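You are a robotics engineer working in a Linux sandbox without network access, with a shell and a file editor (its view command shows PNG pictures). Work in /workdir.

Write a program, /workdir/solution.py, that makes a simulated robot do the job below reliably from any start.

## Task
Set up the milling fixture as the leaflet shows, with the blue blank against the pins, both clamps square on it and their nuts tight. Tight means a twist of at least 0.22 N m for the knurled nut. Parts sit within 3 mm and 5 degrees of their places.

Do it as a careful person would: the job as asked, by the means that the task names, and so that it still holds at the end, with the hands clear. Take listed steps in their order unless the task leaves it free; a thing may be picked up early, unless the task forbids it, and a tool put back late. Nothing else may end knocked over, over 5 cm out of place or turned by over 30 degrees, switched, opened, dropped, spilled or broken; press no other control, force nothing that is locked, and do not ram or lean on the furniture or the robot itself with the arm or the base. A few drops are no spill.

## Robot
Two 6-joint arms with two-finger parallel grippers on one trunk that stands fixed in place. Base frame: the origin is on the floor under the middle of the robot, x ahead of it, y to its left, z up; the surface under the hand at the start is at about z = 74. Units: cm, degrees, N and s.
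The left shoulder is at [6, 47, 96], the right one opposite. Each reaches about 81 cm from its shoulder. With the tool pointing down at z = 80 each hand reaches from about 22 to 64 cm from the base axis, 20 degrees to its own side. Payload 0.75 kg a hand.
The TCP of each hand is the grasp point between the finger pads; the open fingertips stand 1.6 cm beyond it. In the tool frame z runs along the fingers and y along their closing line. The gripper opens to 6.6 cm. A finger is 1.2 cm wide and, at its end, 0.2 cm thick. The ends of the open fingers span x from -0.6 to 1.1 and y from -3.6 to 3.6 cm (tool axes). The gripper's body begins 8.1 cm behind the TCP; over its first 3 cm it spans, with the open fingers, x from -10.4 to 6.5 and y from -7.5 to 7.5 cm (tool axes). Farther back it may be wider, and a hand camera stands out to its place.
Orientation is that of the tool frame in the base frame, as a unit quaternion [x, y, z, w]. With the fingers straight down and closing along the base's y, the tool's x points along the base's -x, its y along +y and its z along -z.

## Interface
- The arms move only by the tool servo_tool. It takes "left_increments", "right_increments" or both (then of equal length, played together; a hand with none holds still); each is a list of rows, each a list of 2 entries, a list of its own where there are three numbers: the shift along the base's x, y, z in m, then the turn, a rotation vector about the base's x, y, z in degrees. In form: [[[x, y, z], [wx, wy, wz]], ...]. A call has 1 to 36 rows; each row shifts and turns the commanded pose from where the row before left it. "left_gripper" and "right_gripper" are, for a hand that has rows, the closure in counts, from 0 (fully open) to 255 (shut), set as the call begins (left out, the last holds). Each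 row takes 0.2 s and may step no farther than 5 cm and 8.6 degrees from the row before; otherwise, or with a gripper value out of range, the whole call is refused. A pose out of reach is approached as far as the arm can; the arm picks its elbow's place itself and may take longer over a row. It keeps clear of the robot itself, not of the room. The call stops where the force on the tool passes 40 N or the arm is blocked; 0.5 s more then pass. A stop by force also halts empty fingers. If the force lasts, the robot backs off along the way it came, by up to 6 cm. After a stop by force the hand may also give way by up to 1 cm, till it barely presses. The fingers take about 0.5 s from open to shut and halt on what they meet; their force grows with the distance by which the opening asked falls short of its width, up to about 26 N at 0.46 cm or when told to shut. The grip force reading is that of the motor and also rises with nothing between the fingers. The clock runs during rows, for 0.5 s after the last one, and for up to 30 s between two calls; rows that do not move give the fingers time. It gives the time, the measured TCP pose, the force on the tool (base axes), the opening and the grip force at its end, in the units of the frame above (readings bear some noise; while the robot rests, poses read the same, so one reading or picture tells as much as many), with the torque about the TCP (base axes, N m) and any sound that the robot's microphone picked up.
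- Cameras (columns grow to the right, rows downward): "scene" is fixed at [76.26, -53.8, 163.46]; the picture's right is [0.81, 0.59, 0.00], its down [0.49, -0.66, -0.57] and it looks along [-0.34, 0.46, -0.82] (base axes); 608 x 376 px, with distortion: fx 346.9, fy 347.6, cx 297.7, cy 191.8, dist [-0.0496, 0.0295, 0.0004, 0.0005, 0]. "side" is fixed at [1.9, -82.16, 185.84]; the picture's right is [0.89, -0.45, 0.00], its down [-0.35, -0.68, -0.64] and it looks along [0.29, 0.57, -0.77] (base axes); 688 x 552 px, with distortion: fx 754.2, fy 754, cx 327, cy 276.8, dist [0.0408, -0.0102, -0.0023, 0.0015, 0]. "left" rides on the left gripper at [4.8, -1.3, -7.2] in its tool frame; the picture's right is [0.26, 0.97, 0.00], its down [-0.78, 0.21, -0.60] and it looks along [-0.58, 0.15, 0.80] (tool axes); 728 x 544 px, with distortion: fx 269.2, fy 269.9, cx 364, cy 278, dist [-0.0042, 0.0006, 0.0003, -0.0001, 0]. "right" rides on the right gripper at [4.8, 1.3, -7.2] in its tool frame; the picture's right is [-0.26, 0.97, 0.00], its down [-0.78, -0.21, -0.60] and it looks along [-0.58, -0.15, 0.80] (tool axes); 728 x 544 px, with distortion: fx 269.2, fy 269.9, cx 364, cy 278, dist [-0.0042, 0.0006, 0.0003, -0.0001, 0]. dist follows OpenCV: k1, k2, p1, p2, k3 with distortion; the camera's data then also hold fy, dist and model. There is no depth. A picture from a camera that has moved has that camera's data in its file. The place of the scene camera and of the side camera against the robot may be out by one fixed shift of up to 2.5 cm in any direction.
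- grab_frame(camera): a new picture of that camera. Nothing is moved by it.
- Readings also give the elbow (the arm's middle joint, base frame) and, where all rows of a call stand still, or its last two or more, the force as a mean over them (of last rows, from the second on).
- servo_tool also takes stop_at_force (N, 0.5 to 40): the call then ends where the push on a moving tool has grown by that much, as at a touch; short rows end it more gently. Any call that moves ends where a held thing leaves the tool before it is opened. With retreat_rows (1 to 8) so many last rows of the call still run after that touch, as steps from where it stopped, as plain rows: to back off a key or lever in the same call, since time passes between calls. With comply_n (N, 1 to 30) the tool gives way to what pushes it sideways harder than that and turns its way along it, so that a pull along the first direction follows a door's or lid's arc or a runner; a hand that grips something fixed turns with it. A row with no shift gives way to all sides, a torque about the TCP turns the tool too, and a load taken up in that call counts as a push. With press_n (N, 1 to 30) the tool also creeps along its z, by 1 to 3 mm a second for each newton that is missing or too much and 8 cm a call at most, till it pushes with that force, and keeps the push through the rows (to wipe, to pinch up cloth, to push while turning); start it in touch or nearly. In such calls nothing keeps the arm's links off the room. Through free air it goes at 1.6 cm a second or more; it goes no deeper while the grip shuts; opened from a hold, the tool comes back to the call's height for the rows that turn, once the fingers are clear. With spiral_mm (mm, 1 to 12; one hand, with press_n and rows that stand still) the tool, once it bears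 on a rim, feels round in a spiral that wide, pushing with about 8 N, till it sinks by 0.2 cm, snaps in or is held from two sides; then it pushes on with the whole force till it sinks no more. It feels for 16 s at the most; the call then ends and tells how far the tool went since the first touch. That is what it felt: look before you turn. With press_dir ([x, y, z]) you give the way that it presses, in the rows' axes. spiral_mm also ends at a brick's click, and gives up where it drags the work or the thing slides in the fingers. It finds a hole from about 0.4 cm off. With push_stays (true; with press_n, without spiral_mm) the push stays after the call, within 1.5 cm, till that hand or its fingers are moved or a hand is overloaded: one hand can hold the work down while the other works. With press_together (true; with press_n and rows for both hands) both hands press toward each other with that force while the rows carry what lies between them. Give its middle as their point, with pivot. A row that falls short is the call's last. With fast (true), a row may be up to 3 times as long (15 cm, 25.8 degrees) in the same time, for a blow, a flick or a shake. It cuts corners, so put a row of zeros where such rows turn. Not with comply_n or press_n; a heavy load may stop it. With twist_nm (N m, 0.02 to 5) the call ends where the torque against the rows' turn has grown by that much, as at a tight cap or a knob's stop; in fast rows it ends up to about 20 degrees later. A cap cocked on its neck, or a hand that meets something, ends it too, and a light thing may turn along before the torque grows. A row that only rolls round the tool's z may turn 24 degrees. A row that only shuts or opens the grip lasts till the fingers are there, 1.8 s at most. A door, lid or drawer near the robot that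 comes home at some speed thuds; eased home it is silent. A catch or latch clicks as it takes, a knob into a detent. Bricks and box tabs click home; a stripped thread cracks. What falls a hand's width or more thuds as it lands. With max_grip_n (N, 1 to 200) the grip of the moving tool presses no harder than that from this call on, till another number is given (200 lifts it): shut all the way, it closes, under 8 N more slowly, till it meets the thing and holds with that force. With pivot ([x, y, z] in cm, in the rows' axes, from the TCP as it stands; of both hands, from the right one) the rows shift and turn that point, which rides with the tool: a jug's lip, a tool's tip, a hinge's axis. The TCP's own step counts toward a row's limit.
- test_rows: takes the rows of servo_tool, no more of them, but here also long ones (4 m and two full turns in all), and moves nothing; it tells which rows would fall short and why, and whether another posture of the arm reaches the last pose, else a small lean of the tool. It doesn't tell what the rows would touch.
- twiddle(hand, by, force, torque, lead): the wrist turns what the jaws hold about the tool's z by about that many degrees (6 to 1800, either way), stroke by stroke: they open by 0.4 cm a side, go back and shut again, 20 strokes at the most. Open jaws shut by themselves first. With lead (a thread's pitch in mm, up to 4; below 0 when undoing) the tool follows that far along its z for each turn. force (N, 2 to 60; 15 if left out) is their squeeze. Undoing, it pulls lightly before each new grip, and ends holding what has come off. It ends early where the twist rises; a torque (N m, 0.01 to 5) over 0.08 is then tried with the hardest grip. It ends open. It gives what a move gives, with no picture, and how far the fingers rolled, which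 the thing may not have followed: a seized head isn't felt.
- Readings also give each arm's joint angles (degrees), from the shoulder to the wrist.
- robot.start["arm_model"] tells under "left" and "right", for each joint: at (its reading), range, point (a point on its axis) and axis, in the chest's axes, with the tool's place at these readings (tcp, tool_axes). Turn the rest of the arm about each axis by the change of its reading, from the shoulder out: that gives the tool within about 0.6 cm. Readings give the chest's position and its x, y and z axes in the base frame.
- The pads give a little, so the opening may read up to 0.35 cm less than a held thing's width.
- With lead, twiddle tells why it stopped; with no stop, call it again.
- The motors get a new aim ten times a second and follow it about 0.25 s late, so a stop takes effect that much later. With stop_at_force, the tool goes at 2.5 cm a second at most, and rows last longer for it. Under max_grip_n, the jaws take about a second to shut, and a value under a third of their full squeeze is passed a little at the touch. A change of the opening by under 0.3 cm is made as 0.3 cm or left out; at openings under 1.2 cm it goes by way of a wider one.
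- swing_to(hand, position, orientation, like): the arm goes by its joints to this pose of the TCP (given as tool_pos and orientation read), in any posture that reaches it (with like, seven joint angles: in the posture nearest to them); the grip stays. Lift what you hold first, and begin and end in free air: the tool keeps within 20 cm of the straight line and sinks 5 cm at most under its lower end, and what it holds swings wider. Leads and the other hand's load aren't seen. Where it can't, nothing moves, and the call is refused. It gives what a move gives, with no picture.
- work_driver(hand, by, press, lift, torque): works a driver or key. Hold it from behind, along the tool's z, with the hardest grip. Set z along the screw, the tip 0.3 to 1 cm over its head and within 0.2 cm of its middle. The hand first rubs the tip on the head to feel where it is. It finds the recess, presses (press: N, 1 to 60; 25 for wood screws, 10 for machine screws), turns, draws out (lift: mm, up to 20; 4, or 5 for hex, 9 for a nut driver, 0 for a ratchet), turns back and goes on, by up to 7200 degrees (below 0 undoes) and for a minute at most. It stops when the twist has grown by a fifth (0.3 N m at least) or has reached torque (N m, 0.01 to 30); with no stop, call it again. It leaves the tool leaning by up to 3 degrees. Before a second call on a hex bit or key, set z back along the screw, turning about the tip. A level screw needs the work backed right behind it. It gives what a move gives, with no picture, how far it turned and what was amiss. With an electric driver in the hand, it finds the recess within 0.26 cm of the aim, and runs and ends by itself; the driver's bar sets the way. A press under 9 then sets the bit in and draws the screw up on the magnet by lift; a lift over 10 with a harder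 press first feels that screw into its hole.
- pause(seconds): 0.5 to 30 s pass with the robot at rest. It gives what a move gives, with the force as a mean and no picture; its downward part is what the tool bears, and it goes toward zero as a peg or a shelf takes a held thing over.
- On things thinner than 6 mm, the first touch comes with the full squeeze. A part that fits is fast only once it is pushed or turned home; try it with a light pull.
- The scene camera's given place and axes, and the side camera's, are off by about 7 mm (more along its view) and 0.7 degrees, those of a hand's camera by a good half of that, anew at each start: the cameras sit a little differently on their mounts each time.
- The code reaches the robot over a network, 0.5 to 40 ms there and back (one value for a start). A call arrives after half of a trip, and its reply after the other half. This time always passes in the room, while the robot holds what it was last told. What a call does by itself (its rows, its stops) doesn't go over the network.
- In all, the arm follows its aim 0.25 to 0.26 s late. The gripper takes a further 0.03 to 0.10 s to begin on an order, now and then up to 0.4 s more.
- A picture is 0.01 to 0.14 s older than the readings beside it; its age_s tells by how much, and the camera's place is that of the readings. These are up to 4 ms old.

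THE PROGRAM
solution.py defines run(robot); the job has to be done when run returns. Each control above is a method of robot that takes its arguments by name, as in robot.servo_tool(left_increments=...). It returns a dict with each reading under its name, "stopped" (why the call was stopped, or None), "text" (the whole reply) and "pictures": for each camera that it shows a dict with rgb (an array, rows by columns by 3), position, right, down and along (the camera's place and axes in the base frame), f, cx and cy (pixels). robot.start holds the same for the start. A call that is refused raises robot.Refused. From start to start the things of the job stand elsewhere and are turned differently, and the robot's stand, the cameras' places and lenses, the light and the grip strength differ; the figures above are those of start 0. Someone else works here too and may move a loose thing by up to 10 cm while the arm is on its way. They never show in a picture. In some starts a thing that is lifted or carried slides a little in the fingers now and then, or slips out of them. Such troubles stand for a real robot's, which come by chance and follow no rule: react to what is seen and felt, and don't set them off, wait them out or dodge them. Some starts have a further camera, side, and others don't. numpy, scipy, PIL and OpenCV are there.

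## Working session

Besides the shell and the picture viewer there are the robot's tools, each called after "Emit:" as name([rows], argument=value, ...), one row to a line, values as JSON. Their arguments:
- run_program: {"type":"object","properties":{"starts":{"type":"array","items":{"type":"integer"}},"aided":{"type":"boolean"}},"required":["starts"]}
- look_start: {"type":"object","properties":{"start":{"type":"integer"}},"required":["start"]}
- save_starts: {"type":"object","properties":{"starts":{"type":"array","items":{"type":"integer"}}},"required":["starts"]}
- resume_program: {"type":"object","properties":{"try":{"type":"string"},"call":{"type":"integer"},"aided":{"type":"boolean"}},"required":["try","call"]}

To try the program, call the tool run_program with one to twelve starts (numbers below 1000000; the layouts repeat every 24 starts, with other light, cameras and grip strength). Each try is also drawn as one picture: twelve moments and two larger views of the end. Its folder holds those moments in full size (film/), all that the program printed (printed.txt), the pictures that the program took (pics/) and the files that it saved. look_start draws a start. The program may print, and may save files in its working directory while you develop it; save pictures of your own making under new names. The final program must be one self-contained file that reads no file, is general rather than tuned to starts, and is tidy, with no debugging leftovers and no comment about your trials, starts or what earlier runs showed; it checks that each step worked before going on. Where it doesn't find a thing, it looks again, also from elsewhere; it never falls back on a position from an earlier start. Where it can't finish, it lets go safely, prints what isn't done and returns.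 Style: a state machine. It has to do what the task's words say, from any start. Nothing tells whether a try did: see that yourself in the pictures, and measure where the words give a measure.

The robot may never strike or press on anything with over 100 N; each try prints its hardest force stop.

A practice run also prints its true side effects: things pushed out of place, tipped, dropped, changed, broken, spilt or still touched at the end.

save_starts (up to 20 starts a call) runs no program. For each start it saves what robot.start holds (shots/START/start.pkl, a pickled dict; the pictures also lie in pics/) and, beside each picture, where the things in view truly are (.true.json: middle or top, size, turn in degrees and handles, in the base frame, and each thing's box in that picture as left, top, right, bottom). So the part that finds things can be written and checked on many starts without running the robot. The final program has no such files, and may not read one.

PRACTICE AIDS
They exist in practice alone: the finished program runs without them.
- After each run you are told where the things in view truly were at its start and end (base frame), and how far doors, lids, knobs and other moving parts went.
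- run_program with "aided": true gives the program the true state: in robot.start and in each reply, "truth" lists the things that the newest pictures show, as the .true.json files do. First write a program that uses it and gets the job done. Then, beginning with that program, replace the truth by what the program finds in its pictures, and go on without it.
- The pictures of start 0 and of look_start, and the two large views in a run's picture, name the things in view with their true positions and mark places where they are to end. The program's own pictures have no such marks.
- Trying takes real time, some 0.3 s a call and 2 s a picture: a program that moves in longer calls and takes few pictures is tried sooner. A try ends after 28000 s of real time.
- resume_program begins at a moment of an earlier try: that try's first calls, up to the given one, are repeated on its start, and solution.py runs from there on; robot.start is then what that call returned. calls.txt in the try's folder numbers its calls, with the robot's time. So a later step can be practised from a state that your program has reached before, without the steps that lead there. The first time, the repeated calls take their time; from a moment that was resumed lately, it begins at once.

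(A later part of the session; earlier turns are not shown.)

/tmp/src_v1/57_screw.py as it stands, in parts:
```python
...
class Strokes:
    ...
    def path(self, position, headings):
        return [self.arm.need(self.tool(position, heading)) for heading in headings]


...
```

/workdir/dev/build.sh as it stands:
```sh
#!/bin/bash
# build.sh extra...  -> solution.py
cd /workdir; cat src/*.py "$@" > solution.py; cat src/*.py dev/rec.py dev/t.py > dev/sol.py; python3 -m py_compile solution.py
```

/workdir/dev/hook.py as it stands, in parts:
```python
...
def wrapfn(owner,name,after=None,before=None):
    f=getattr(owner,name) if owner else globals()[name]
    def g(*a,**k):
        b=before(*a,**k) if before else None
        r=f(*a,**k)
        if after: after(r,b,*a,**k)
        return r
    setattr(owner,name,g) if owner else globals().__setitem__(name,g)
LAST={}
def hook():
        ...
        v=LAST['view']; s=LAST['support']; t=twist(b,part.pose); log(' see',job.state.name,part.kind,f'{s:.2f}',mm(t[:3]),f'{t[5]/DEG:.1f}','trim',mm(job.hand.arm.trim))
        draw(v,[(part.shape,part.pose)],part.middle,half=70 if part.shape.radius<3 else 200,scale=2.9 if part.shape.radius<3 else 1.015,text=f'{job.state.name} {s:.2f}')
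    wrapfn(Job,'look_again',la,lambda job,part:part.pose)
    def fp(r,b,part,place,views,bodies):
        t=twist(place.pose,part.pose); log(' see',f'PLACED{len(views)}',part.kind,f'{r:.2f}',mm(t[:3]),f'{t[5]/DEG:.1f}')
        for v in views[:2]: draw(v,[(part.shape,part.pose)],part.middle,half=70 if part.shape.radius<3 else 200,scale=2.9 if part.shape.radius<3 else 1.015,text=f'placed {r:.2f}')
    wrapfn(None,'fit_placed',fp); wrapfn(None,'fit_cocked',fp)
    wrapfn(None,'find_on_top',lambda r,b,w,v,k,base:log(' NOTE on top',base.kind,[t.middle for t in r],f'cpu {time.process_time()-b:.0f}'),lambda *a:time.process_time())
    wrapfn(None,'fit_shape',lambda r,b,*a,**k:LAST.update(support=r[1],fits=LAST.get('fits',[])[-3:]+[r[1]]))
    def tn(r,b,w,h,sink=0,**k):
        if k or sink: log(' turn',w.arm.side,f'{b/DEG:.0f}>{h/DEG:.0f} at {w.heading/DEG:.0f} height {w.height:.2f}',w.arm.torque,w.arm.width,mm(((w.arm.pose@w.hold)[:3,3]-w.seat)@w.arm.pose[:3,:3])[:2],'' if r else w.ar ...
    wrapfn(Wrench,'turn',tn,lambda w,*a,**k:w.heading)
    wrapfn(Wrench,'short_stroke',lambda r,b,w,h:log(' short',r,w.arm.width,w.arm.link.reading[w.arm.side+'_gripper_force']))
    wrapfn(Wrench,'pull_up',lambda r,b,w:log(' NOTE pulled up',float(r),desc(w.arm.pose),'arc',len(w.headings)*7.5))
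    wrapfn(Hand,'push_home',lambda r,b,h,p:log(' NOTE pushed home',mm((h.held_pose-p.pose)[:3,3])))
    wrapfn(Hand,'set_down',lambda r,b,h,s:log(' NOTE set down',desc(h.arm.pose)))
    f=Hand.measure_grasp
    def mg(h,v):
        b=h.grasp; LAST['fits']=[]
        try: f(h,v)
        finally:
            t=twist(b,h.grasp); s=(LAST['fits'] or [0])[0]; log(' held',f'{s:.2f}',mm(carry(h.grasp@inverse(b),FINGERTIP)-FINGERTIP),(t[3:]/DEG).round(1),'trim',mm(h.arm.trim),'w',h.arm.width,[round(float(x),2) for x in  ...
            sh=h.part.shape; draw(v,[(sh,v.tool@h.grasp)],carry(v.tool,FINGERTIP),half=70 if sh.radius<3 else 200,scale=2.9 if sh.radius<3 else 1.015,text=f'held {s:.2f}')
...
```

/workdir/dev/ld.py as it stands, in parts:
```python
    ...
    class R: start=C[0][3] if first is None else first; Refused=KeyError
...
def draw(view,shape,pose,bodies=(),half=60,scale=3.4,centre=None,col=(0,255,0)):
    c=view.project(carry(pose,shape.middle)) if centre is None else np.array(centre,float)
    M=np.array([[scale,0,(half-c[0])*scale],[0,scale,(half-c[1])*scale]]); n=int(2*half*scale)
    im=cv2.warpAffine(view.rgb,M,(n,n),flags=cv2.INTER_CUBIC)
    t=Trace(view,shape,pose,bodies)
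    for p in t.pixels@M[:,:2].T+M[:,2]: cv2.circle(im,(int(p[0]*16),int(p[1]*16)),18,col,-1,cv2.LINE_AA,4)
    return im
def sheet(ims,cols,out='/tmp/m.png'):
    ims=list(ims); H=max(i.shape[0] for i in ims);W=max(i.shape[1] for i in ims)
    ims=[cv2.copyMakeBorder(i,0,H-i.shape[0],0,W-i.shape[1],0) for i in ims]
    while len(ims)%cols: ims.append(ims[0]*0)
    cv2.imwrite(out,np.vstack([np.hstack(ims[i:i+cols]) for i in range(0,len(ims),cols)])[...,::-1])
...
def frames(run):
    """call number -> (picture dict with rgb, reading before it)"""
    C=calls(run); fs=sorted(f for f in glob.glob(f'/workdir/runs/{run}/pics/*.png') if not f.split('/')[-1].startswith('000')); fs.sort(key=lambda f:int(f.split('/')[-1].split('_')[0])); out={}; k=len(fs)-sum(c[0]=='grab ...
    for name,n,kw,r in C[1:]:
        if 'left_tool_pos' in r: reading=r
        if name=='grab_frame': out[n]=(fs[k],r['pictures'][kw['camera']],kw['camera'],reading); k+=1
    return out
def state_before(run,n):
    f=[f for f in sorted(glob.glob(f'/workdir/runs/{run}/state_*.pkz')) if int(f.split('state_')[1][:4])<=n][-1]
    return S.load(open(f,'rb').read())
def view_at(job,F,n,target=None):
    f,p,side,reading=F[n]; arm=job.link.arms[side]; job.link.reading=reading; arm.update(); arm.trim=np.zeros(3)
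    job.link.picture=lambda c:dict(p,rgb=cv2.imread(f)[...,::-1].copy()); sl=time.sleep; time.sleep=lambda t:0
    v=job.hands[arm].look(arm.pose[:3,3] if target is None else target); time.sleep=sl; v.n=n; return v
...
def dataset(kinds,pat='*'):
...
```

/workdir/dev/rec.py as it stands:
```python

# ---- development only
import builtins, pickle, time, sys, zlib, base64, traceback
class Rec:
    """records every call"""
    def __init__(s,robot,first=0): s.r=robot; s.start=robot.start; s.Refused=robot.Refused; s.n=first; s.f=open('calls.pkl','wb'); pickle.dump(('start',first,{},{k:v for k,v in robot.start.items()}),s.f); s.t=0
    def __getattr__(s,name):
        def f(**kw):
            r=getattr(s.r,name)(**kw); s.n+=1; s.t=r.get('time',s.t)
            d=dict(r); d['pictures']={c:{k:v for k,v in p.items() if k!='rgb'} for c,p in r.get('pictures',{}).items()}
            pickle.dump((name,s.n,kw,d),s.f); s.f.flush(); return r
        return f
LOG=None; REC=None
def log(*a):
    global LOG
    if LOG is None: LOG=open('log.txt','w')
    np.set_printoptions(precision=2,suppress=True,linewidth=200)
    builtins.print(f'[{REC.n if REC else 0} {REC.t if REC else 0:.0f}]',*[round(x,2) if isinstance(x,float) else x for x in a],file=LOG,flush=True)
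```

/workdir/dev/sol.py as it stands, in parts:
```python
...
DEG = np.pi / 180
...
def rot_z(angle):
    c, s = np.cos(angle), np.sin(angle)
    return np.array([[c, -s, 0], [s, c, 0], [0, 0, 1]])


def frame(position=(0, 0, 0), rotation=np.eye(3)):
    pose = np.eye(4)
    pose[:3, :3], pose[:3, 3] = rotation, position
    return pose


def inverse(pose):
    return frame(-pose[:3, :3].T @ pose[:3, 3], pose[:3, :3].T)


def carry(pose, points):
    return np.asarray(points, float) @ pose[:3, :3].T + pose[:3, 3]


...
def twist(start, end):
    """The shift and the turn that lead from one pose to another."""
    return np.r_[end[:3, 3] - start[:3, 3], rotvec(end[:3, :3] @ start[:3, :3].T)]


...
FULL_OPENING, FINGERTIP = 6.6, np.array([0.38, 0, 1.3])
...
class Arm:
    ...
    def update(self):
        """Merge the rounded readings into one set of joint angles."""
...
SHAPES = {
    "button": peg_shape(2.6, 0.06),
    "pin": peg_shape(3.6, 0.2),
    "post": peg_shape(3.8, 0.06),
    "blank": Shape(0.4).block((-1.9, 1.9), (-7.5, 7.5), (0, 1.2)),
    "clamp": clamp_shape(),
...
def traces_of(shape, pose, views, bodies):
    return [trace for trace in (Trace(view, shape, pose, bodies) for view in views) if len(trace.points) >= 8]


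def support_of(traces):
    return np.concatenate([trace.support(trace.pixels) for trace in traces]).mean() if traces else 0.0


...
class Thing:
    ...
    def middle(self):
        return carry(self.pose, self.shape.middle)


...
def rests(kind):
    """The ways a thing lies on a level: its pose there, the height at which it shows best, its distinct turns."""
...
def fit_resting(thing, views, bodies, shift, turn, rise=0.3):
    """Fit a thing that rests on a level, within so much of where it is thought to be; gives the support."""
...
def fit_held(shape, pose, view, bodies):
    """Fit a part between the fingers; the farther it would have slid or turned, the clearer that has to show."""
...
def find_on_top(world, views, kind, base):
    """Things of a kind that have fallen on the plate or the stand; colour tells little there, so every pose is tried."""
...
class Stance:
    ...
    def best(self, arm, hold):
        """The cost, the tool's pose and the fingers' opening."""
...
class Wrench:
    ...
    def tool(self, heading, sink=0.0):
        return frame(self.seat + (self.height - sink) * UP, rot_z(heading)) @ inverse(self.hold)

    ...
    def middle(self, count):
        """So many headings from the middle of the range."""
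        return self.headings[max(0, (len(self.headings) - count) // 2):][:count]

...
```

```bash
cd /workdir; cat src/57_screw.py src/60_job.py
```

```text
# ---------------------------------------------------------------- screwing

STROKE_STEP, NUT_OPENING, PITCH = 7.5 * DEG, 4.2, 0.125
TIGHT = 0.26  # N m, with a margin over the 0.22 that the job asks for


class Wrench:
    """One arm's hold on a nut, and the longest range of headings through which it turns clockwise about the stud."""

    def __init__(self, world, arm, nut, place, hold):
        self.arm, self.hold = arm, hold
        self.seat, self.height = place.pose[:3, 3], place.entry
        around = Surroundings(world.bodies(nut), self.seat)
        runs, last = [[]], None
        for heading in arm.bearing(self.seat) - np.arange(-20, 21) * STROKE_STEP:
            q = arm.solve(self.tool(heading), -2 * DEG)
            fine = q is not None and around.hand_gap(self.tool(heading, self.height), NUT_OPENING, WIDTHS["nut"]) > 0.3
            if not fine or (last is not None and np.abs(q - last).max() > 22 * DEG):
                runs.append([])
            if fine:
                runs[-1].append(heading)
            last = q
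        self.headings = np.array(max(runs, key=len))

    def tool(self, heading, sink=0.0):
        return frame(self.seat + (self.height - sink) * UP, rot_z(heading)) @ inverse(self.hold)

    @property
    def heading(self):
        bearing = self.arm.bearing(self.seat)
        return bearing + wrap(heading_of(self.arm.pose) - bearing)

    def middle(self, count):
        """So many headings from the middle of the range."""
        return self.headings[max(0, (len(self.headings) - count) // 2):][:count]

    def turn(self, heading, sink=0.0, **options):
        """Turn about the stud to a heading; tells whether the turn went through."""
        count = int(abs(heading - self.heading) / STROKE_STEP) + 1
        path = [self.arm.need(self.tool(step, sink)) for step in np.linspace(self.heading, heading, count + 1)[1:]]
        try:
            self.arm.follow(path, free=False, **options)
        except Stopped:
            return False
        return True

    def go_back(self, heading):
        self.arm.grip(NUT_OPENING)
        if not self.turn(heading):
            raise Trouble("the open fingers met something by the nut")

    def grip(self, heading):
        self.arm.settle(self.tool(heading), [0.12, 0.12, 0.2])
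        self.arm.grip(0)
        if abs(self.arm.width - WIDTHS["nut"]) > 0.4:
            raise Trouble("the fingers missed the nut")

    def short_stroke(self, heading):
        """The torques that the wrist reads over a stroke too short for the nut to work out of the fingers."""
        torques = []
        for step in (8, 16, 24):
            if self.turn(heading - step * DEG):
                torques.append(self.arm.torque)
        return torques or [0.0]

    def pull_up(self):
        """Work the nut tight, till the pads slip on its knurl; gives the highest twist beyond the wrist's friction."""
        starts = self.middle(8)[:4]
        self.go_back(starts[0])
        idle, most = np.mean(self.short_stroke(starts[0])), 0.0
        for count in range(10):
            start = starts[count % len(starts)]
            self.go_back(start)
            self.grip(start)
            most = max(most, max(self.short_stroke(start)) - idle)
            if (count >= 1 and most < 0.12) or (count >= 4 and most > TIGHT):
                break
        return most

# ---------------------------------------------------------------- the job

class State(enum.Enum):
    SURVEY = enum.auto()
    CHOOSE = enum.auto()
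    SEARCH = enum.auto()
    DRAG = enum.auto()
    PICK = enum.auto()
    PLACE = enum.auto()
    THREAD = enum.auto()
    TIGHTEN = enum.auto()
    CHECK = enum.auto()
    INSPECT = enum.auto()
    RECOVER = enum.auto()
    FINISH = enum.auto()
    DONE = enum.auto()


class Job:
    """The state machine; each state is a method that gives the next state."""

    PATIENCE = 26
    SEEN = 0.36

    def __init__(self, robot):
        self.link = Link(robot)
        self.arms = list(self.link.arms.values())
        self.world = self.hand = self.part = self.plan = self.left_in = self.lost = None
        self.hands, self.steps, self.seated, self.tight, self.phantoms = {}, [], [], [], []
        self.rounds, self.troubles = collections.Counter(), collections.Counter()
        self.state = State.SURVEY

    def run(self):
        while self.state is not State.DONE:
            if self.state in (State.CHOOSE, State.RECOVER):
                self.rounds[len(self.seated)] += 1
                if self.rounds[len(self.seated)] > self.PATIENCE:
                    self.state = State.FINISH
            try:
                self.state = getattr(self, self.state.name.lower())()
            except Trouble as trouble:
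                print(f"{self.state.name.lower()}: {trouble}")
                self.troubles[self.part] += 1
                if self.state in (State.PICK, State.PLACE, State.CHECK) and isinstance(self.plan, Carry):
                    self.plan.arm.failed.append(self.plan.pick if self.state is State.PICK else self.plan.drop)
                self.state = State.DONE if self.state is State.FINISH else State.RECOVER

    # ----- helpers

    @property
    def step(self):
        return self.steps[len(self.seated)]

    def loose(self, *kinds):
        return [part for part in self.world.of_kind(*kinds) if part not in self.seated]

    def goal_of(self, part):
        return next(place for kind, place in self.steps[len(self.seated):] if kind == part.kind)

    def use(self, arm):
        """Make one hand the working one, with the other out of its way."""
        for other in self.hands.values():
            if other.arm is not arm:
                other.park()
        self.hand = self.hands[arm]
        return self.hand

    def believed(self, found):
        """The things found, less those that were twice looked for in vain at the same place; doubtful ones last."""
        def doubts(thing):
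            return sum(other.kind == thing.kind and overlap(thing, other) for other in self.phantoms)

        return sorted([thing for thing in found if doubts(thing) < 2], key=doubts)

    def take_stock(self, views, kinds):
        """Find anew the things of some kinds that are not yet in their places."""
        world = self.world
        world.things = [thing for thing in world.things if thing not in self.loose(*kinds)]
        for kind, count in COUNTS.items():
            missing = count - len(world.of_kind(kind))
            if missing and kind in kinds:
                found = find(world, views, kind, np.array([55, 0, world.bench]), (33, 59))
                world.things += self.believed(found)[:missing]

    def views_of(self, spot):
        """Pictures of a spot from three sides."""
        hand, views = self.use(min(self.arms, key=lambda arm: np.linalg.norm(arm.shoulder - spot))), []
        for swivel in (0, 35, -35):
            heading = hand.arm.bearing(spot) + swivel * DEG
            tool = view_pose(hand.arm, spot, 24, heading, 5 * DEG, self.world.bench + 14)
            if tool is not None:
                hand.travel(tool, **hand.arm.opened(FULL_OPENING))
                views.append(hand.look(spot))
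        return views

    def lose(self, part):
        self.lost = part
        self.world.things.remove(part)
        return State.SEARCH

    def look_again(self, part):
        """Fit a resting part in a close picture; gives how it has moved, or None where it is not there."""
        before, view = part.pose, self.hand.look(part.middle)
        if fit_resting(part, [view], self.world.bodies(part), 0.9, min(0.25, 0.8 / part.shape.radius)) > 0.27:
            return part.pose @ inverse(before)
        self.phantoms.append(Thing(part.kind, before))
        return None

    # ----- states

    def survey(self):
        """Calibrate both arms on the plate and look over the bench."""
        survey, views = Survey(self.arms, BENCH), []
        for arm in self.arms:
            arm.swing(posted(arm, PARKED))
        for arm in self.arms:
            views += calibrate(arm, survey) + scan(arm, LOOKOUTS[1:])
        self.world = World(survey.plate)
        for arm in self.arms:
            arm.wood = wood_colour([arm.place(view) for view in views if view.arm is arm], self.world.bench)
        self.world.outline = bench_outline(self.world, views)
        self.hands = {arm: Hand(arm, self.world) for arm in self.arms}
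        self.steps = leaflet_steps(survey.plate)
        self.take_stock(views, COUNTS)
        return State.CHOOSE

    def choose(self):
        """Pick the part for the leaflet's next step, or one that is in its way, and plan how to move it."""
        if len(self.seated) == len(self.steps):
            return State.INSPECT
        kind, place = self.step
        room = [Thing(kind, shifted(place.pose, rise * UP)) for rise in (0, place.entry)]
        parts = [part for part in self.loose(*HEIGHTS) if any(overlap(part, taken) for taken in room)]
        for self.part in parts:
            if kind == self.part.kind == "nut" and on_axis(self.part, place):
                return State.TIGHTEN
            if kind == self.part.kind and sits(self.part, place):
                self.seated.append(self.part)
                return State.CHOOSE
        parts = parts or self.loose(kind)
        if not parts:
            return State.SEARCH
        parts.sort(key=lambda part: np.linalg.norm(part.middle - place.pose[:3, 3])
                   + 60 * (part.kind in PEGS and not is_upright(part.pose)) + 50 * (self.troubles[part] // 2))
        for self.part in parts:
            self.plan = plan_carry(self.world, self.arms, self.part, self.goal_of(self.part), direct=self.part.kind == kind)
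            draggable = self.part.kind in PERIODS and self.part.pose[2, 3] < self.world.bench + 0.8
            if draggable and (self.plan is None or self.plan.cost > 14):
                self.plan = plan_drag(self.world, self.arms, self.part) or self.plan
            if self.plan:
                return State.PICK if isinstance(self.plan, Carry) else State.DRAG
        print(f"choose: no hand can get at the {self.part.kind}")
        self.rounds[len(self.seated)] += 4
        self.phantoms.append(Thing(self.part.kind, self.part.pose))
        return self.lose(self.part)

    def search(self):
        """Look for a missing part: first near where it was lost, then all over the bench, then on the plate."""
        world, kind, views, lost, self.lost = self.world, self.step[0], [], self.lost, None
        if lost:
            kind, spot = lost.kind, np.r_[lost.middle[:2], world.bench]
            views = self.views_of(spot)
            found = self.believed(find(world, views, kind, spot, (15, 15))) if views else []
            if found:
                world.things.append(found[0])
                return State.CHOOSE
        swivel = (15, -15, 0)[self.rounds[len(self.seated)] % 3]
        for arm in self.arms:
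            self.use(arm).travel(posted(arm, LOOKOUTS[0]))
            views += scan(arm, LOOKOUTS, swivel)
        self.take_stock(views, ("stand", "board", kind))
        if len(world.of_kind(kind)) < COUNTS[kind]:
            for top in world.of_kind(*TOPS):
                world.things += self.believed(find_on_top(world, self.views_of(top.middle), kind, top))[:1]
                if len(world.of_kind(kind)) == COUNTS[kind]:
                    break
        if not self.loose(kind):
            self.take_stock(views, COUNTS)
        if not self.loose(kind):
            self.rounds[len(self.seated)] += 5
            self.phantoms.clear()
            raise Trouble(f"no {kind} is to be seen")
        return State.CHOOSE

    def drag(self):
        """Draw a part in with the shut fingertips on its top."""
        plan, part = self.plan, self.part
        hand, before = self.use(plan.arm), part.middle
        hand.travel(shifted(plan.start, HOVER * UP), **plan.arm.opened(0))
        change = self.look_again(part)
        if change is None:
            return self.lose(part)
        if np.linalg.norm(part.middle - before) > 0.8:
            return State.CHOOSE
        plan.arm.line(shifted(plan.start, carry(change, plan.start[:3, 3]) - plan.start[:3, 3]), 1.0, free=False)
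        plan.arm.press(6, 1.2 * plan.stroke)
        hand.lift(HOVER)
        part.pose = change @ plan.result
        return self.lose(part)

    def pick(self):
        """Go over the part, see that it is still there, and take it."""
        plan, part = self.plan, self.part
        hand, before = self.use(plan.arm), part.middle
        hand.travel(shifted(plan.pick, HOVER * UP), **plan.arm.opened(plan.opening))
        change = self.look_again(part)
        if change is None:
            return self.lose(part)
        tool = change @ plan.pick
        if np.linalg.norm(part.middle - before) > 0.8 or plan.arm.solve(tool, 3 * DEG) is None:
            return State.CHOOSE
        hand.take(part, tool, plan.hold.span)
        hand.lift(HOVER)
        return State.PLACE

    def place(self):
        """Bring the held part to its place, and let it go there."""
        hand, place, kind = self.hand, self.plan.place, self.part.kind
        self.left_in, final = place, place is self.step[1]
        aside = place.pose[:3, :3] @ [0.4, -0.6, 0] if final and kind == "blank" else np.zeros(3)
        over = shifted(place.pose, aside + (place.entry + (1.3 if place.entry else 2.3)) * UP)
        hand.travel(hand.tool_for(over, self.plan.drop))
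        if place.entry:
            hand.enter(place)
        else:
            hand.align(shifted(over, -0.5 * UP))
        if kind == "nut" and final:
            return State.THREAD
        if not place.release:
            hand.lay(shifted(place.pose, aside), final)
        if aside.any():
            hand.push_home(place)
        self.part.pose = place.pose
        hand.let_go(self.plan.leaving)
        hand.lift(HOVER)
        return State.CHECK

    def thread(self):
        """Start the held nut on its thread."""
        hand, place, nut = self.hand, self.step[1], self.part
        arm, nut.pose = hand.arm, hand.held_pose
        hold = inverse(arm.pose) @ frame(nut.pose[:3, 3], rot_z(heading_of(arm.pose)))
        wrench = Wrench(self.world, arm, nut, place, hold)
        wrench.height = hand.above(place)
        try:
            wrench.turn(max(wrench.heading - 60 * DEG, wrench.headings.min(initial=wrench.heading - 10 * DEG)), 0.15)
        finally:
            hand.let_go(NUT_OPENING)
        hand.lift(HOVER)
        return State.CHECK

    def tighten(self):
        """Run the nut down its stud, stroke by stroke, and pull it up tight."""
        nut, place = self.part, self.step[1]
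        ways = [(Wrench(self.world, arm, nut, place, hold.pose), hold.cost) for arm in self.arms for hold in holds_of("nut")]
        wrench = max(ways, key=lambda way: min(len(way[0].headings), 30) - 6 * way[1])[0]
        if len(wrench.headings) < 5:
            raise Trouble("no hand can turn the nut")
        arm, hand, turned = wrench.arm, self.use(wrench.arm), 0.0
        wrench.height = nut.pose[2, 3] - place.pose[2, 3]
        hand.travel(shifted(wrench.tool(wrench.headings[0]), HOVER * UP), **arm.opened(NUT_OPENING))
        arm.line(wrench.tool(wrench.headings[0]), 1.0)
        try:
            while nut not in self.tight and turned < (3 if wrench.height > 0.62 else 10) * 2 * np.pi:
                low = wrench.height < 0.22
                first, last = wrench.middle(13 if low else 99)[[0, -1]]
                wrench.go_back(first)
                if fit_placed(nut, place, [hand.look(wrench.seat)], self.world.bodies(nut)) > self.SEEN:
                    wrench.height = nut.pose[2, 3] - place.pose[2, 3]
                wrench.grip(first)
                free = wrench.turn(last, 0.1, twist_nm=0.15 if low else 0.25) and arm.torque < 0.27
                turned += first - last
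                wrench.height = max(0.0, wrench.height - PITCH * (first - last) / (2 * np.pi))
                if not free and wrench.pull_up() > TIGHT:
                    self.tight.append(nut)
        finally:
            nut.pose = shifted(place.pose, wrench.height * UP)
            hand.let_go(NUT_OPENING)
        hand.lift(HOVER)
        if nut not in self.tight and wrench.height > 0.62:
            print("tighten: the nut has not caught its thread")
            self.plan = plan_carry(self.world, self.arms, nut, place)
            return State.PICK if self.plan else State.CHOOSE
        self.left_in = place
        return State.CHECK

    def check(self):
        """See whether the part rests where it was put, if need be from more sides."""
        part, place = self.part, self.left_in
        final, spot, bodies = place is self.step[1], place.pose[:3, 3], self.world.bodies(self.part)
        if not final and not place.entry:
            return self.lose(part) if self.look_again(part) is None else State.CHOOSE
        riding = part.kind == "nut" and part not in self.tight
        seen = fit_placed(part, place, [self.hand.look(spot)], bodies) > self.SEEN
        if not seen or not (riding or sits(part, place)):
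            views = self.views_of(spot)
            seen = fit_placed(part, place, views, bodies) > self.SEEN
            seen = seen or (place.release and fit_cocked(part, place, views, bodies) > self.SEEN)
        if not seen:
            print(f"check: the {part.kind} is not where it was put")
            return self.lose(part)
        if not riding:
            if not sits(part, place):
                self.tight = [nut for nut in self.tight if nut is not part]
                raise Trouble(f"the {part.kind} does not sit in its place")
            part.pose = place.pose if place.release else part.pose
            self.seated += [part] if final else []
        return State.CHOOSE

    def inspect(self):
        """See that the blank and the clamps have kept their places while the nuts were tightened."""
        views = self.views_of(self.world.plate[:3, 3] + 2 * UP)
        for part, (kind, place) in zip(self.seated, self.steps):
            if kind in PERIODS:
                if fit_placed(part, place, views, self.world.bodies(part)) < self.SEEN or not sits(part, place, 1.4):
                    print(f"not done: a {kind} has not kept its place")
        return State.FINISH

    def recover(self):
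        """After any trouble: get the hand clear, then go on with the part if it is still held, or look for it."""
        hand = self.hand
        if hand is None:
            return State.CHOOSE if self.steps else State.SURVEY
        part = hand.part
        hand.arm.get_in_step()
        if part and part.kind == "nut" and hand.has_entered(self.step[1], -0.08, 0.35):
            self.left_in = self.step[1]
            hand.let_go(NUT_OPENING)
            hand.lift(HOVER)
            return State.CHECK
        if not hand.holds():
            if part:
                part.pose = hand.held_pose
                hand.let_go(max(hand.arm.width + 1, self.plan.leaving))
            hand.lift(HOVER)
            return self.lose(part) if part else State.CHOOSE
        hand.lift(HOVER)
        if self.troubles[part] % 4:
            hand.measure_grasp(hand.look(hand.held_pose[:3, 3]))
            part.pose = hand.held_pose
            direct = part.kind == self.step[0] and self.troubles[part] % 4 < 3
            held = hand.arm, Hold(hand.grasp, 0, span=hand.span)
            plan = plan_carry(self.world, self.arms, part, self.goal_of(part), held, direct)
            if plan:
                self.plan = plan
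                return State.PLACE
        hand.set_down(central_spots(self.world, self.arms))
        return self.lose(part)

    def finish(self):
        """Put down what is held, take the hands away and tell what is not done."""
        if not self.steps:
            print("not done: the plate was not found, so no part is in its place")
        for kind, _ in self.steps[len(self.seated):]:
            print(f"not done: a {kind} is not in its place")
        for hand in self.hands.values():
            if hand.part:
                hand.set_down(central_spots(self.world, self.arms))
            hand.park()
        return State.DONE


def run(robot):
    Job(robot).run()
```

```bash
cd /workdir; python3 - <<'E'
s=open('dev/hook.py').read()
s=s.replace("""    wrapfn(None,'fit_shape',lambda r,b,*a,**k:LAST.update(support=r[1],fits=LAST.get('fits',[])[-3:]+[r[1]]))
""","""    wrapfn(None,'fit_shape',lambda r,b,*a,**k:LAST.update(support=r[1],fits=LAST.get('fits',[])[-12:]+[r[1]]))
    wrapfn(None,'fit_held',lambda r,b,*a,**k:LAST.update(held=r[1]))
""")
s=s.replace("b=h.grasp; LAST['fits']=[]","b=h.grasp; LAST['fits']=[]; LAST['held']=0")
s=s.replace("s=(LAST['fits'] or [0])[0];","s=LAST['held'];")
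s=s.replace("[round(float(x),2) for x in LAST['fits'][1:]] or '')","[round(float(x),2) for x in LAST['fits']] if len(LAST['fits'])>4 or s<.4 else '')")
open('dev/hook.py','w').write(s)
E
cat dev/ld.py; cat dev/t45.py; cat dev/t38.py; cat dev/ds.py; ls /tmp/ds_* | head -40; cat /tmp/e.py
```

```text
import sys,pickle,glob,json; sys.path.insert(0,'/workdir/dev')
import sol as S
from sol import *
np.set_printoptions(precision=2,suppress=True,linewidth=200)
def calls(run):
    f=open(f'/workdir/runs/{run}/calls.pkl','rb'); out=[]
    try:
        while True: out.append(pickle.load(f))
    except EOFError: return out
def getview(path):
    v=View.__new__(View); v.__dict__.update(pickle.load(open(path+'.pkl','rb'))); v.field=None
    if 'fingers' not in v.__dict__: v.fingers=fingers_at(v.tool,v.opening)
    return v
def joint_log(run,side,first=None):
    C=calls(run)
    class R: start=C[0][3] if first is None else first; Refused=KeyError
    l=Link(R()); a=l.arms[side]; rows=[]
    for name,n,kw,r in C[1:]:
        if name=='swing_to' and kw['hand']==side: a.aim=from_quaternion(kw['position'],kw['orientation'])
        for s,w in kw.get(side+'_increments',[]): a.aim=twisted(a.aim,np.r_[np.array(s)*100,np.array(w)*DEG])
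        if 'time' in r:
            l.reading=r; a.update()
            if side+'_increments' in kw: rows.append((n,len(kw[side+'_increments']),joints_at(a.shoulder,a.aim)/DEG,a.q/DEG,a.force))
    return rows

def draw(view,shape,pose,bodies=(),half=60,scale=3.4,centre=None,col=(0,255,0)):
    c=view.project(carry(pose,shape.middle)) if centre is None else np.array(centre,float)
    M=np.array([[scale,0,(half-c[0])*scale],[0,scale,(half-c[1])*scale]]); n=int(2*half*scale)
    im=cv2.warpAffine(view.rgb,M,(n,n),flags=cv2.INTER_CUBIC)
    t=Trace(view,shape,pose,bodies)
    for p in t.pixels@M[:,:2].T+M[:,2]: cv2.circle(im,(int(p[0]*16),int(p[1]*16)),18,col,-1,cv2.LINE_AA,4)
    return im
def sheet(ims,cols,out='/tmp/m.png'):
    ims=list(ims); H=max(i.shape[0] for i in ims);W=max(i.shape[1] for i in ims)
    ims=[cv2.copyMakeBorder(i,0,H-i.shape[0],0,W-i.shape[1],0) for i in ims]
    while len(ims)%cols: ims.append(ims[0]*0)
    cv2.imwrite(out,np.vstack([np.hstack(ims[i:i+cols]) for i in range(0,len(ims),cols)])[...,::-1])
def label(im,t):
    cv2.putText(im,t,(4,16),0,.5,(0,0,0),3); cv2.putText(im,t,(4,16),0,.5,(255,255,0),1); return im
def picture(run,n,side): 
    return cv2.imread(f'/workdir/runs/{run}/pics/{n:03d}_{side}.png')[...,::-1].copy()
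def surveyed(run):
    link,survey,views=S.load(open(sorted(glob.glob(f'/workdir/runs/{run}/state_*.pkz'))[0],'rb').read())
    for side in ('left','right'):
        fs=sorted(glob.glob(f'/workdir/runs/{run}/pics/*_{side}.png'))[1:]
        for v,f in zip([v for v in views if v.arm.side==side],fs): v.rgb=cv2.imread(f)[...,::-1].copy(); v.field=None
    return link,survey,views

def frames(run):
    """call number -> (picture dict with rgb, reading before it)"""
    C=calls(run); fs=sorted(f for f in glob.glob(f'/workdir/runs/{run}/pics/*.png') if not f.split('/')[-1].startswith('000')); fs.sort(key=lambda f:int(f.split('/')[-1].split('_')[0])); out={}; k=len(fs)-sum(c[0]=='grab_frame' for c in C); reading=C[0][3]
    for name,n,kw,r in C[1:]:
        if 'left_tool_pos' in r: reading=r
        if name=='grab_frame': out[n]=(fs[k],r['pictures'][kw['camera']],kw['camera'],reading); k+=1
    return out
def state_before(run,n):
    f=[f for f in sorted(glob.glob(f'/workdir/runs/{run}/state_*.pkz')) if int(f.split('state_')[1][:4])<=n][-1]
    return S.load(open(f,'rb').read())
def view_at(job,F,n,target=None):
    f,p,side,reading=F[n]; arm=job.link.arms[side]; job.link.reading=reading; arm.update(); arm.trim=np.zeros(3)
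    job.link.picture=lambda c:dict(p,rgb=cv2.imread(f)[...,::-1].copy()); sl=time.sleep; time.sleep=lambda t:0
    v=job.hands[arm].look(arm.pose[:3,3] if target is None else target); time.sleep=sl; v.n=n; return v
def wmap(W,arms=(),extra=(),sc=5,text=''):
    im=np.full((75*sc,130*sc,3),255,np.uint8)
    P=lambda p:np.int32(np.c_[(65-p[:,1])*sc,(85-p[:,0])*sc])
    cv2.polylines(im,[P(W.outline.reshape(-1,2))],True,(150,120,60))
    col=dict(button=(0,0,0),pin=(0,160,160),post=(200,150,0),blank=(0,0,255),clamp=(60,60,60),nut=(0,150,0),washer=(200,0,200))
    for t in W.things:
        c=carry(t.pose,t.shape.corners); h=cv2.convexHull(P(c))
        if t.kind in col: cv2.fillConvexPoly(im,h,col[t.kind])
        else: cv2.polylines(im,[h],True,(100,100,100))
        if t.kind in PEGS and not is_upright(t.pose) or t.kind=='clamp': cv2.line(im,*map(tuple,P(carry(t.pose,[[0,0,1.8],[0,0,7]] if t.kind in PEGS else [[0,0,0],[-5,0,0]])).tolist()),(255,0,0))
    for sh,p in extra: cv2.polylines(im,[cv2.convexHull(P(carry(p,sh.corners)))],True,(255,0,0))
    for a in arms:
        for r in (59,70): cv2.circle(im,tuple(P(a.shoulder[None])[0].tolist()),r*sc,(200,200,200))
    return label(im,text)
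def dataset(kinds,pat='*'):
    out=[]
    for f in sorted(glob.glob(f'/tmp/ds_{pat}.pkl')):
        for d in pickle.load(open(f,'rb')):
            if d['kind'] in kinds and d['views']:
                vs=[]
                for x in d['views']:
                    v=View.__new__(View); v.__dict__.update(x); v.field=v.colours=None; v.fingers=fingers_at(v.tool,v.opening); vs.append(v)
                d['views']=vs; d['B']=[(SHAPES[k],p) for k,p in d['bodies']]; out.append(d)
    return out
import sys; sys.path.insert(0,'/workdir/dev')
from ld import *
for kind in sys.argv[1:]:
    D=[d for d in dataset([kind]) if not (d['run'][-2:]=='46' and d['n']>400) and not (d['run'][-2:]=='49' and 300<d['n']<570)]; sh=SHAPES[kind]; R=[]
    for d in D:
        v=d['views'][0]; axes,pinch=np.kron(np.eye(2),v.tool[:3,:3].T),carry(v.tool,FINGERTIP); out=[]
        se=axes*np.array([.3,.06,.3,DEG,5*DEG,DEG])[:,None]
        for span in ([.15,.15,2*DEG],[.4,.4,9*DEG],[1.2,1.2,27*DEG]):
            sl=axes[[0,2,4]]*np.array(span)[:,None]; start=v.tool@d['grasp']
            if span[0]>1: start=search(sh,start,[v],sl,d['B'],pinch); sl=sl/3
            P,s=fit_shape(sh,start,[v],sl,se,d['B'],pinch); g=inverse(v.tool)@P
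            dv=v.tool[:3,:3]@(carry(g@inverse(d['grasp']),FINGERTIP)-FINGERTIP); fw=rot_z(heading_of(v.tool))[:,0]
            out.append([s,10*dv@fw,10*dv[2],twist(d['grasp'],g)[4]/DEG])
        out=np.array(out); R.append(out[0])
        if out[1:,0].max()>out[0,0]+.025 or np.abs(out[0,1:]).max()>3.5: print(' ',kind,d['run'][-2:],d['n'],d['head'].split('] ')[2][:9],*out.round(2))
    R=np.array(R); m=np.median(R,0); print(kind,len(R),'median',m,'mad',1.48*np.median(np.abs(R-m),0),'min support',np.sort(R[:,0])[:5],flush=True)
import sys; sys.path.insert(0,'/workdir/dev')
from ld import *
run='027_start37'; job=state_before(run,153); F=frames(run); W=job.world
views=[view_at(job,F,n,W.plate[:3,3]) for n in (188,190,192)]
print([t.middle for t in find_on_top(W,views,'button',W.things[0])])
import sys,re,os; sys.path.insert(0,'/workdir/dev')
from ld import *
def build(run):
    L=open(f'/workdir/runs/{run}/log.txt').read().splitlines(); F=frames(run); C={c[1]:c for c in calls(run)}; out=[]; cur=None
    for l in L:
        m=re.match(r'\[(\d+) \d+\] (.*)',l)
        if not m: continue
        n,t=int(m.group(1)),m.group(2).strip()
        if t.startswith('====='):
            cur=None; h=re.match(r'===== (\d+) (\w+) \[([^\]]*)\] (\w+)',t)
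            if not h: continue
            job=state_before(run,n); mid=np.array(h.group(3).split(),float); part=min(job.loose(h.group(2)),key=lambda p:np.linalg.norm(p.middle-mid))
            cur=dict(run=run,n=n,kind=part.kind,side=h.group(4),head=t,views=[],lines=[],relay='RELAY' in t); arm=job.link.arms[h.group(4)]; g=None; entered=False
        elif cur is None: continue
        elif t.startswith('see PICK'):
            v=view_at(job,F,n,part.middle); fit_resting(part,[v],job.world.bodies(part),.9,min(.25,.8/part.shape.radius)); trim=arm.trim.copy()
        elif t.startswith('took'):
            job.link.reading=C[n][3]; arm.update(); arm.trim=trim; g=inverse(arm.pose)@part.pose; g[1,3]-=carry(g,part.shape.middle)[1]; cur['grasp']=g; cur['upright']=is_upright(part.pose)
            cur['bodies']=[(t.kind,t.pose) for t in job.world.things if t is not part]; cur['place']=job.goal_of(part); cur['plate']=job.world.plate
            if 'rough' not in t: out.append(cur)
        elif t.startswith('held') and g is not None and n in F:
            v=view_at(job,F,n,cur['place'].pose[:3,3]); v.arm=None; v.line=t; cur['views'].append(v)
        if cur is not None: cur['lines'].append(t)
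    return out
if __name__=='__main__':
    for run in sys.argv[1:]:
        D=build(run); S.REC=type('R',(),{'n':0})()
        for d in D:
            d['place']=d['place'].__dict__
            d['views']=[{k:v for k,v in v.__dict__.items() if k not in('fingers','field','colours')} for v in d['views']]
        pickle.dump(D,open(f'/tmp/ds_{run}.pkl','wb')); print(run,len(D))
/tmp/ds_026_start36.pkl
/tmp/ds_026_start37.pkl
/tmp/ds_026_start38.pkl
/tmp/ds_026_start39.pkl
/tmp/ds_026_start40.pkl
/tmp/ds_026_start41.pkl
/tmp/ds_026_start42.pkl
/tmp/ds_026_start43.pkl
/tmp/ds_030_start44.pkl
/tmp/ds_030_start45.pkl
/tmp/ds_030_start46.pkl
/tmp/ds_030_start47.pkl
/tmp/ds_030_start48.pkl
/tmp/ds_030_start49.pkl
/tmp/ds_030_start50.pkl
/tmp/ds_030_start51.pkl
def sub(path,a,b):
    s=open('/workdir/src/'+path).read(); assert s.count(a)==1,(path,s.count(a),a); open('/workdir/src/'+path,'w').write(s.replace(a,b))
```

```bash
cd /workdir; bash dev/build.sh dev/rec.py dev/t.py; cd dev; cat dry.py | head -60; time python3 dry.py 013_start{0..3} 2>&1 | tail -40
```

```text
# dry run: kinematic fake robot, vision stubbed -> catches code errors and shows plans
import sys,os,glob,pickle; os.makedirs('/tmp/dry',exist_ok=True); os.chdir('/tmp/dry')
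src=open('/workdir/solution.py').read()
import types; M=types.ModuleType('solm'); sys.modules['solm']=M; exec(compile(src,'/workdir/solution.py','exec'),M.__dict__)
from solm import *
import numpy as np
def dry(run):
    link,survey,views=M.load(open(sorted(glob.glob(f'/workdir/runs/{run}/state_*.pkz'))[0],'rb').read())
    pl,out,th=pickle.load(open(f'/workdir/dev/w/w_{run}.pkl','rb')); W=World(pl); W.outline=out; W.things=[Thing(*t) for t in th]
    class R: n=0; t=0
    for a in link.arms.values(): a.torque=0
    M.REC=R
    job=Job.__new__(Job); init=Link; M.Link=lambda r:link; job.__init__(None); M.Link=init
    job.world=W; job.hands={a:Hand(a,W) for a in job.arms}; job.steps=leaflet_steps(pl); job.state=State.CHOOSE
    def follow(a,path,free=True,**o):
        R.n+=1; R.t+=.2*len(path)+.5; a.q=path[-1]; a.in_step=True
        if a.side+'_gripper' in o: a.width=6.6*(1-o[a.side+'_gripper']/255)
        if o.get('twist_nm',1)<.2: a.in_step=False; raise Stopped('twist')
    Arm.follow=follow
    def grip(a,w): a.width=max(w,WIDTHS[job.part.kind]-.15); R.t+=1
    Arm.grip=grip; Arm.get_in_step=lambda a:None; Wrench.pull_up=lambda w:out.append(f'[{w.arm.side[0]}{len(w.headings)*7.5:.0f}]') or 1; Arm.press=lambda *a,**k:None
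    Hand.look=lambda h,t:None; Hand.measure_grasp=lambda h,v:None; Job.look_again=lambda j,p:np.eye(4)
    def fp(p,pl,v,b):
        if p.kind!='nut' or p in job.tight: p.pose=pl.pose
        elif job.state is State.CHECK: p.pose=shifted(pl.pose,.8*UP)
        else: return 0
        return 1
    M.fit_placed=fp
    M.print=lambda *a:out.append('!'+a[0][8:]) if not a[0].startswith('not done') and '!'+a[0][8:] not in out else None
    def search(j): W.things.append(j.part); return State.CHOOSE
    Job.search=search; M.save=lambda j:None
    ch=Job.choose; out=[]
    def choose(j):
        r=ch(j)
        if R.t>3000: return State.DONE
        if r is State.PICK: p=j.plan; out.append(f"{j.part.kind[:2]}{p.arm.side[0].upper()}{np.arctan2(-p.pick[2,0],-p.pick[2,2])/DEG:.0f}"+(f'({p.cost:.0f})' if p.cost>4 else '')+('' if p.place is j.step[1] else '>h' if p.place.entry else '>f'))
        if r is State.DRAG: out.append(f'drag{np.linalg.norm(j.plan.stroke):.0f}({j.plan.cost:.0f})')
        return r
    Job.choose=choose; cl=Hand.clearance; gaps=[]
    t0=time.time(); job.run(); Job.choose=ch
    print(run,f'{time.time()-t0:.0f}s sim {R.t:.0f}',' '.join(out),flush=True)
for r in sys.argv[1:]: dry(r)
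013_start0 16s sim 575 buR25 buR18 buL45(5) piR18 piL18 piL45 poR18 poR18 blR25 clR10 clR0 waR0 waR0 nuR0 [r308] nuR0 [r308]
013_start1 16s sim 693 buL25 buL30 buL45 piL18 piL18 piL40 poL50(7) poL25(10)>h poR-50 drag6(1) blR35(6) clR10(6)>f clL45 clR40 waR40(5) waR25(4) nuR40 [l98] nuR25 [r112]
013_start2 12s sim 651 buL18 buL18 buL18 piL18 piL18 piL18 poL18 poL18 drag6(3) blR40(6)>f blL18 clR0(4)>f clL0 clR10(4)>f clL10 waL35(5) waR30(5) nuR45 [l308] nuR30 [l308]
013_start3 16s sim 660 buL18 buL18 buL18 piL18 piL18 piL0(9)>f piL40 poL18 poL18 blR10(5)>f blL0 clR18(4)>f clL0 clR0(4)>f clL10 waR45(7) waR30(5) nuR45 [l308] nuR30 [l308]
real	1m0.712s
user	1m0.527s
sys	0m0.133s
```

```bash
cd /workdir; cat > dev/t46.py <<'E'
import sys; sys.path.insert(0,'/workdir/dev')
from ld import *
for kind in sys.argv[1:]:
    D=dataset([kind]); sh=SHAPES[kind]; R=[]
    for d in D:
        g=d['grasp']; out=[]; bad=False
        for v in d['views'][:4]:
            P,s=fit_held(sh,v.tool@g,v,d['B']); g2=inverse(v.tool)@P
            t=np.linalg.norm(twist(g,g2)[3:])/DEG; dv=10*(carry(g2@inverse(g),FINGERTIP)-FINGERTIP)
            out.append(f'{v.n}:{s:.2f} {dv.round(1)} {t:.0f}°'); R.append(s)
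            if s<.34 or t>7 or np.abs(dv).max()>3.5: bad=True
            if s>=.28: g=g2
        if bad: print(' ',kind,d['run'][-2:],' | '.join(out))
    print(kind,len(R),np.percentile(R,[0,2,5,25,50]).round(2),flush=True)
E
(python3 dev/t46.py button pin post > /tmp/a.txt &  python3 dev/t46.py blank clamp washer nut > /tmp/b.txt; wait); cat /tmp/a.txt /tmp/b.txt
```

```text
  button 51 106:0.49 [ 0.4  0.1 -1.3] 0° | 112:0.48 [-0.1  0.   0.1] 0° | 117:0.45 [ 0.5 -0.1 -0.4] 5° | 122:0.56 [ 3.4  0.2 -1.5] 40°
button 124 [0.34 0.42 0.42 0.5  0.56]
  pin 44 164:0.48 [3.9 0.4 4.4] 1° | 168:0.59 [-0.3  0.1  0.5] 0°
  pin 46 136:0.46 [ 1.5  0.2 11.9] 3° | 139:0.49 [ 0.  -0.1  0.1] 2°
pin 100 [0.39 0.4  0.43 0.49 0.54]
  post 48 221:0.61 [ 1.7  0.3 16.1] 4° | 226:0.64 [ 0.3  0.1 -0.5] 0°
post 75 [0.49 0.54 0.56 0.64 0.71]
blank 32 [0.75 0.75 0.76 0.79 0.89]
clamp 61 [0.56 0.57 0.59 0.68 0.72]
  washer 47 382:0.63 [ 0.  -0.2 -1.6] 0° | 388:0.71 [-4.3  0.   2.3] 6°
washer 48 [0.59 0.6  0.61 0.64 0.68]
  nut 41 354:0.63 [0.3 0.6 1.2] 0° | 357:0.60 [-1.   0.2  1.1] 10°
nut 93 [0.51 0.51 0.54 0.6  0.63]
```

```bash
cd /workdir; awk -F'[][ ]' '$2>=100 && $2<=260' runs/030_start51/log.txt | cut -c1-190 | head -70
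```

```text
[103 175]  took [-0.1  0.4 -1.5] w 1.23
[106 180]  held 0.46 [ 1.4  0.  -3.6] [-0.1 -7.8 -0. ] trim [-0.4 -0.2 -0.1] w 1.23 
[109 185]  aligned [-0.6  1.6 -0.7] [0.3 0.2 0. ] F [-1.3 -0.2 -1.4]
[110 187]  brought [ 1.1 -0.9  6.8] [-0.2 -0.2 -0. ] F [-7.4  7.5  9.7]
[112 187]  held 0.40 [ 0.4  0.  -0.8] [-0.1 -0.7 -0. ] trim [-0.3  0.  -0.2] w 1.23 [0.4]
[114 190]  aligned [-0.7 -0.1 -1. ] [-0.   0.3  0. ] F [ 8.7 -7.6 -1.7]
[115 191]  brought [ 1.7 -0.7  7.4] [-0.2 -0.1 -0. ] F [-4.8  5.3 11.3]
[117 192]  held 0.33 [ 0.8  0.  -1.7] [-0.1 -0.6 -0. ] trim [-0.2  0.2 -0.1] w 1.23 [0.33]
[119 194]  aligned [ 0.9  0.2 -1. ] [0. 0. 0.] F [ 1.2 -1.   1.1]
[120 195]  brought [ 2.2 -0.2  8.4] [-0.3 -0.1 -0. ] F [ 1.1 -0.4 13. ]
[121 210]  press [ 0.8  4.8 -5.9] stopped in row 2 (left hand): it sank and bears again, or is
[122 210]  held 0.13 [-0. -0. -0.] [0. 0. 0.] trim [-0.1 -0.   0. ] w 1.23 [0.12]
[122 210] !!! TROUBLE place the button is not seen between the fingers
[122 210] PRINT place: the button is not seen between the fingers
[125 212]  held 0.24 [-0.  -0.1  5.2] [ 0.  -2.5 -0. ] trim [-0.2  0.2 -0. ] w 1.23 [0.26]
[125 212] recover -> PLACE
[127 218]  held 0.23 [0.2 0.  2. ] [0.  7.7 0. ] trim [-0.4  0.4 -0.3] w 1.23 [0.33]
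[129 221]  aligned [ 0.6 -0.4  0.5] [-0.  -0.2  0. ] F [ 5.9 -7.1 -2.3]
[130 223]  brought [-0.6 -0.1 -0.9] [-0.  0. -0.] F [ 1.1 -1.3  1.2]
[131 223]  held 0.25 [-0.3  0.   0.1] [ 0.  -1.4  0. ] trim [-0.3  0.5 -0.3] w 1.23 [0.35]
[132 224]  brought [ 0.9 -0.6  1. ] [-0.1 -0.2 -0. ] F [-5.1  6.2  0.5]
[132 224]  entered [ 0.9 -0.6  4.5] [-0.1 -0.2 -0. ] F [-5.1  6.2  0.5]
[135 226]  see PLACED1 button 0.17 [-0.3  0.2  7.5] 0.0
[141 237]  see PLACED3 button 0.03 [-0.2 -0.   4.2] 0.0
[141 237]  see PLACED3 button 0.17 [ 1.6 -0.2 11.5] 0.4
[141 237] PRINT check: the button is not where it was put
[141 237] check -> SEARCH
[187 295]  NOTE on top plate [] cpu 40
[193 334]  NOTE on top stand [] cpu 20
[193 334] !!! TROUBLE search no button is to be seen
[193 334] PRINT search: no button is to be seen
[195 366] recover -> CHOOSE
[195 366] choose -> SEARCH
[235 415]  NOTE on top plate [] cpu 42
[241 454]  NOTE on top stand [] cpu 23
[241 454] !!! TROUBLE search no button is to be seen
[241 454] PRINT search: no button is to be seen
[243 486] recover -> CHOOSE
[243 486] choose -> SEARCH
```

```bash
cd /workdir; cat > dev/t47.py <<'E'
import sys; sys.path.insert(0,'/workdir/dev')
from ld import *
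run='030_start51'; job=state_before(run,150); F=frames(run); W=job.world
print([n for n in F if 178<n<190], W.plate[:3,3],[(t.kind,t.middle.round(1)) for t in W.things if t.kind=='button'])
views=[view_at(job,F,n,W.plate[:3,3]) for n in F if 182<n<188]
W.things=[t for t in W.things if t.kind!='button' or t in job.seated or t.middle[2]>0 and np.linalg.norm(t.middle-[44.2,6.3,77])>5]
t0=time.time(); r=find_on_top(W,views,'button',W.things[0]); print([(t.middle,support_of(traces_of(t.shape,t.pose,views,()))) for t in r],time.time()-t0)
sh=SHAPES['button']; rest=rests('button')[-1][0]; best=[]
for turn in np.arange(0,360,15)*DEG:
    t=Thing('button',frame([44.2,6.3,W.plate[2,3]],rot_z(turn))@rest); s=fit_resting(t,views,[],.6,.15); best.append((s,turn/DEG,t))
best.sort(key=lambda x:-x[0]); print([(round(s,2),a,t.middle) for s,a,t in best[:4]])
t=best[0][2]; sheet([draw(v,sh,t.pose,half=45,scale=4.4) for v in views],3)
E
python3 dev/t47.py
```

```text
[179, 181, 183, 185, 187, 189] [45.18  9.85 76.38] [('button', array([42.2,  9.9, 76.3])), ('button', array([44.2, 13.9, 76.3]))]
[] 39.714797019958496
[(np.float64(0.26), np.float64(225.0), array([44.3 ,  6.18, 77.01])), (np.float64(0.26), np.float64(239.99999999999997), array([44.29,  6.2 , 77.06])), (np.float64(0.21), np.float64(29.999999999999996), array([44.21,  6.12, 76.91])), (np.float64(0.2), np.float64(14.999999999999998), array([44.25,  6.15, 76.96]))]
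```

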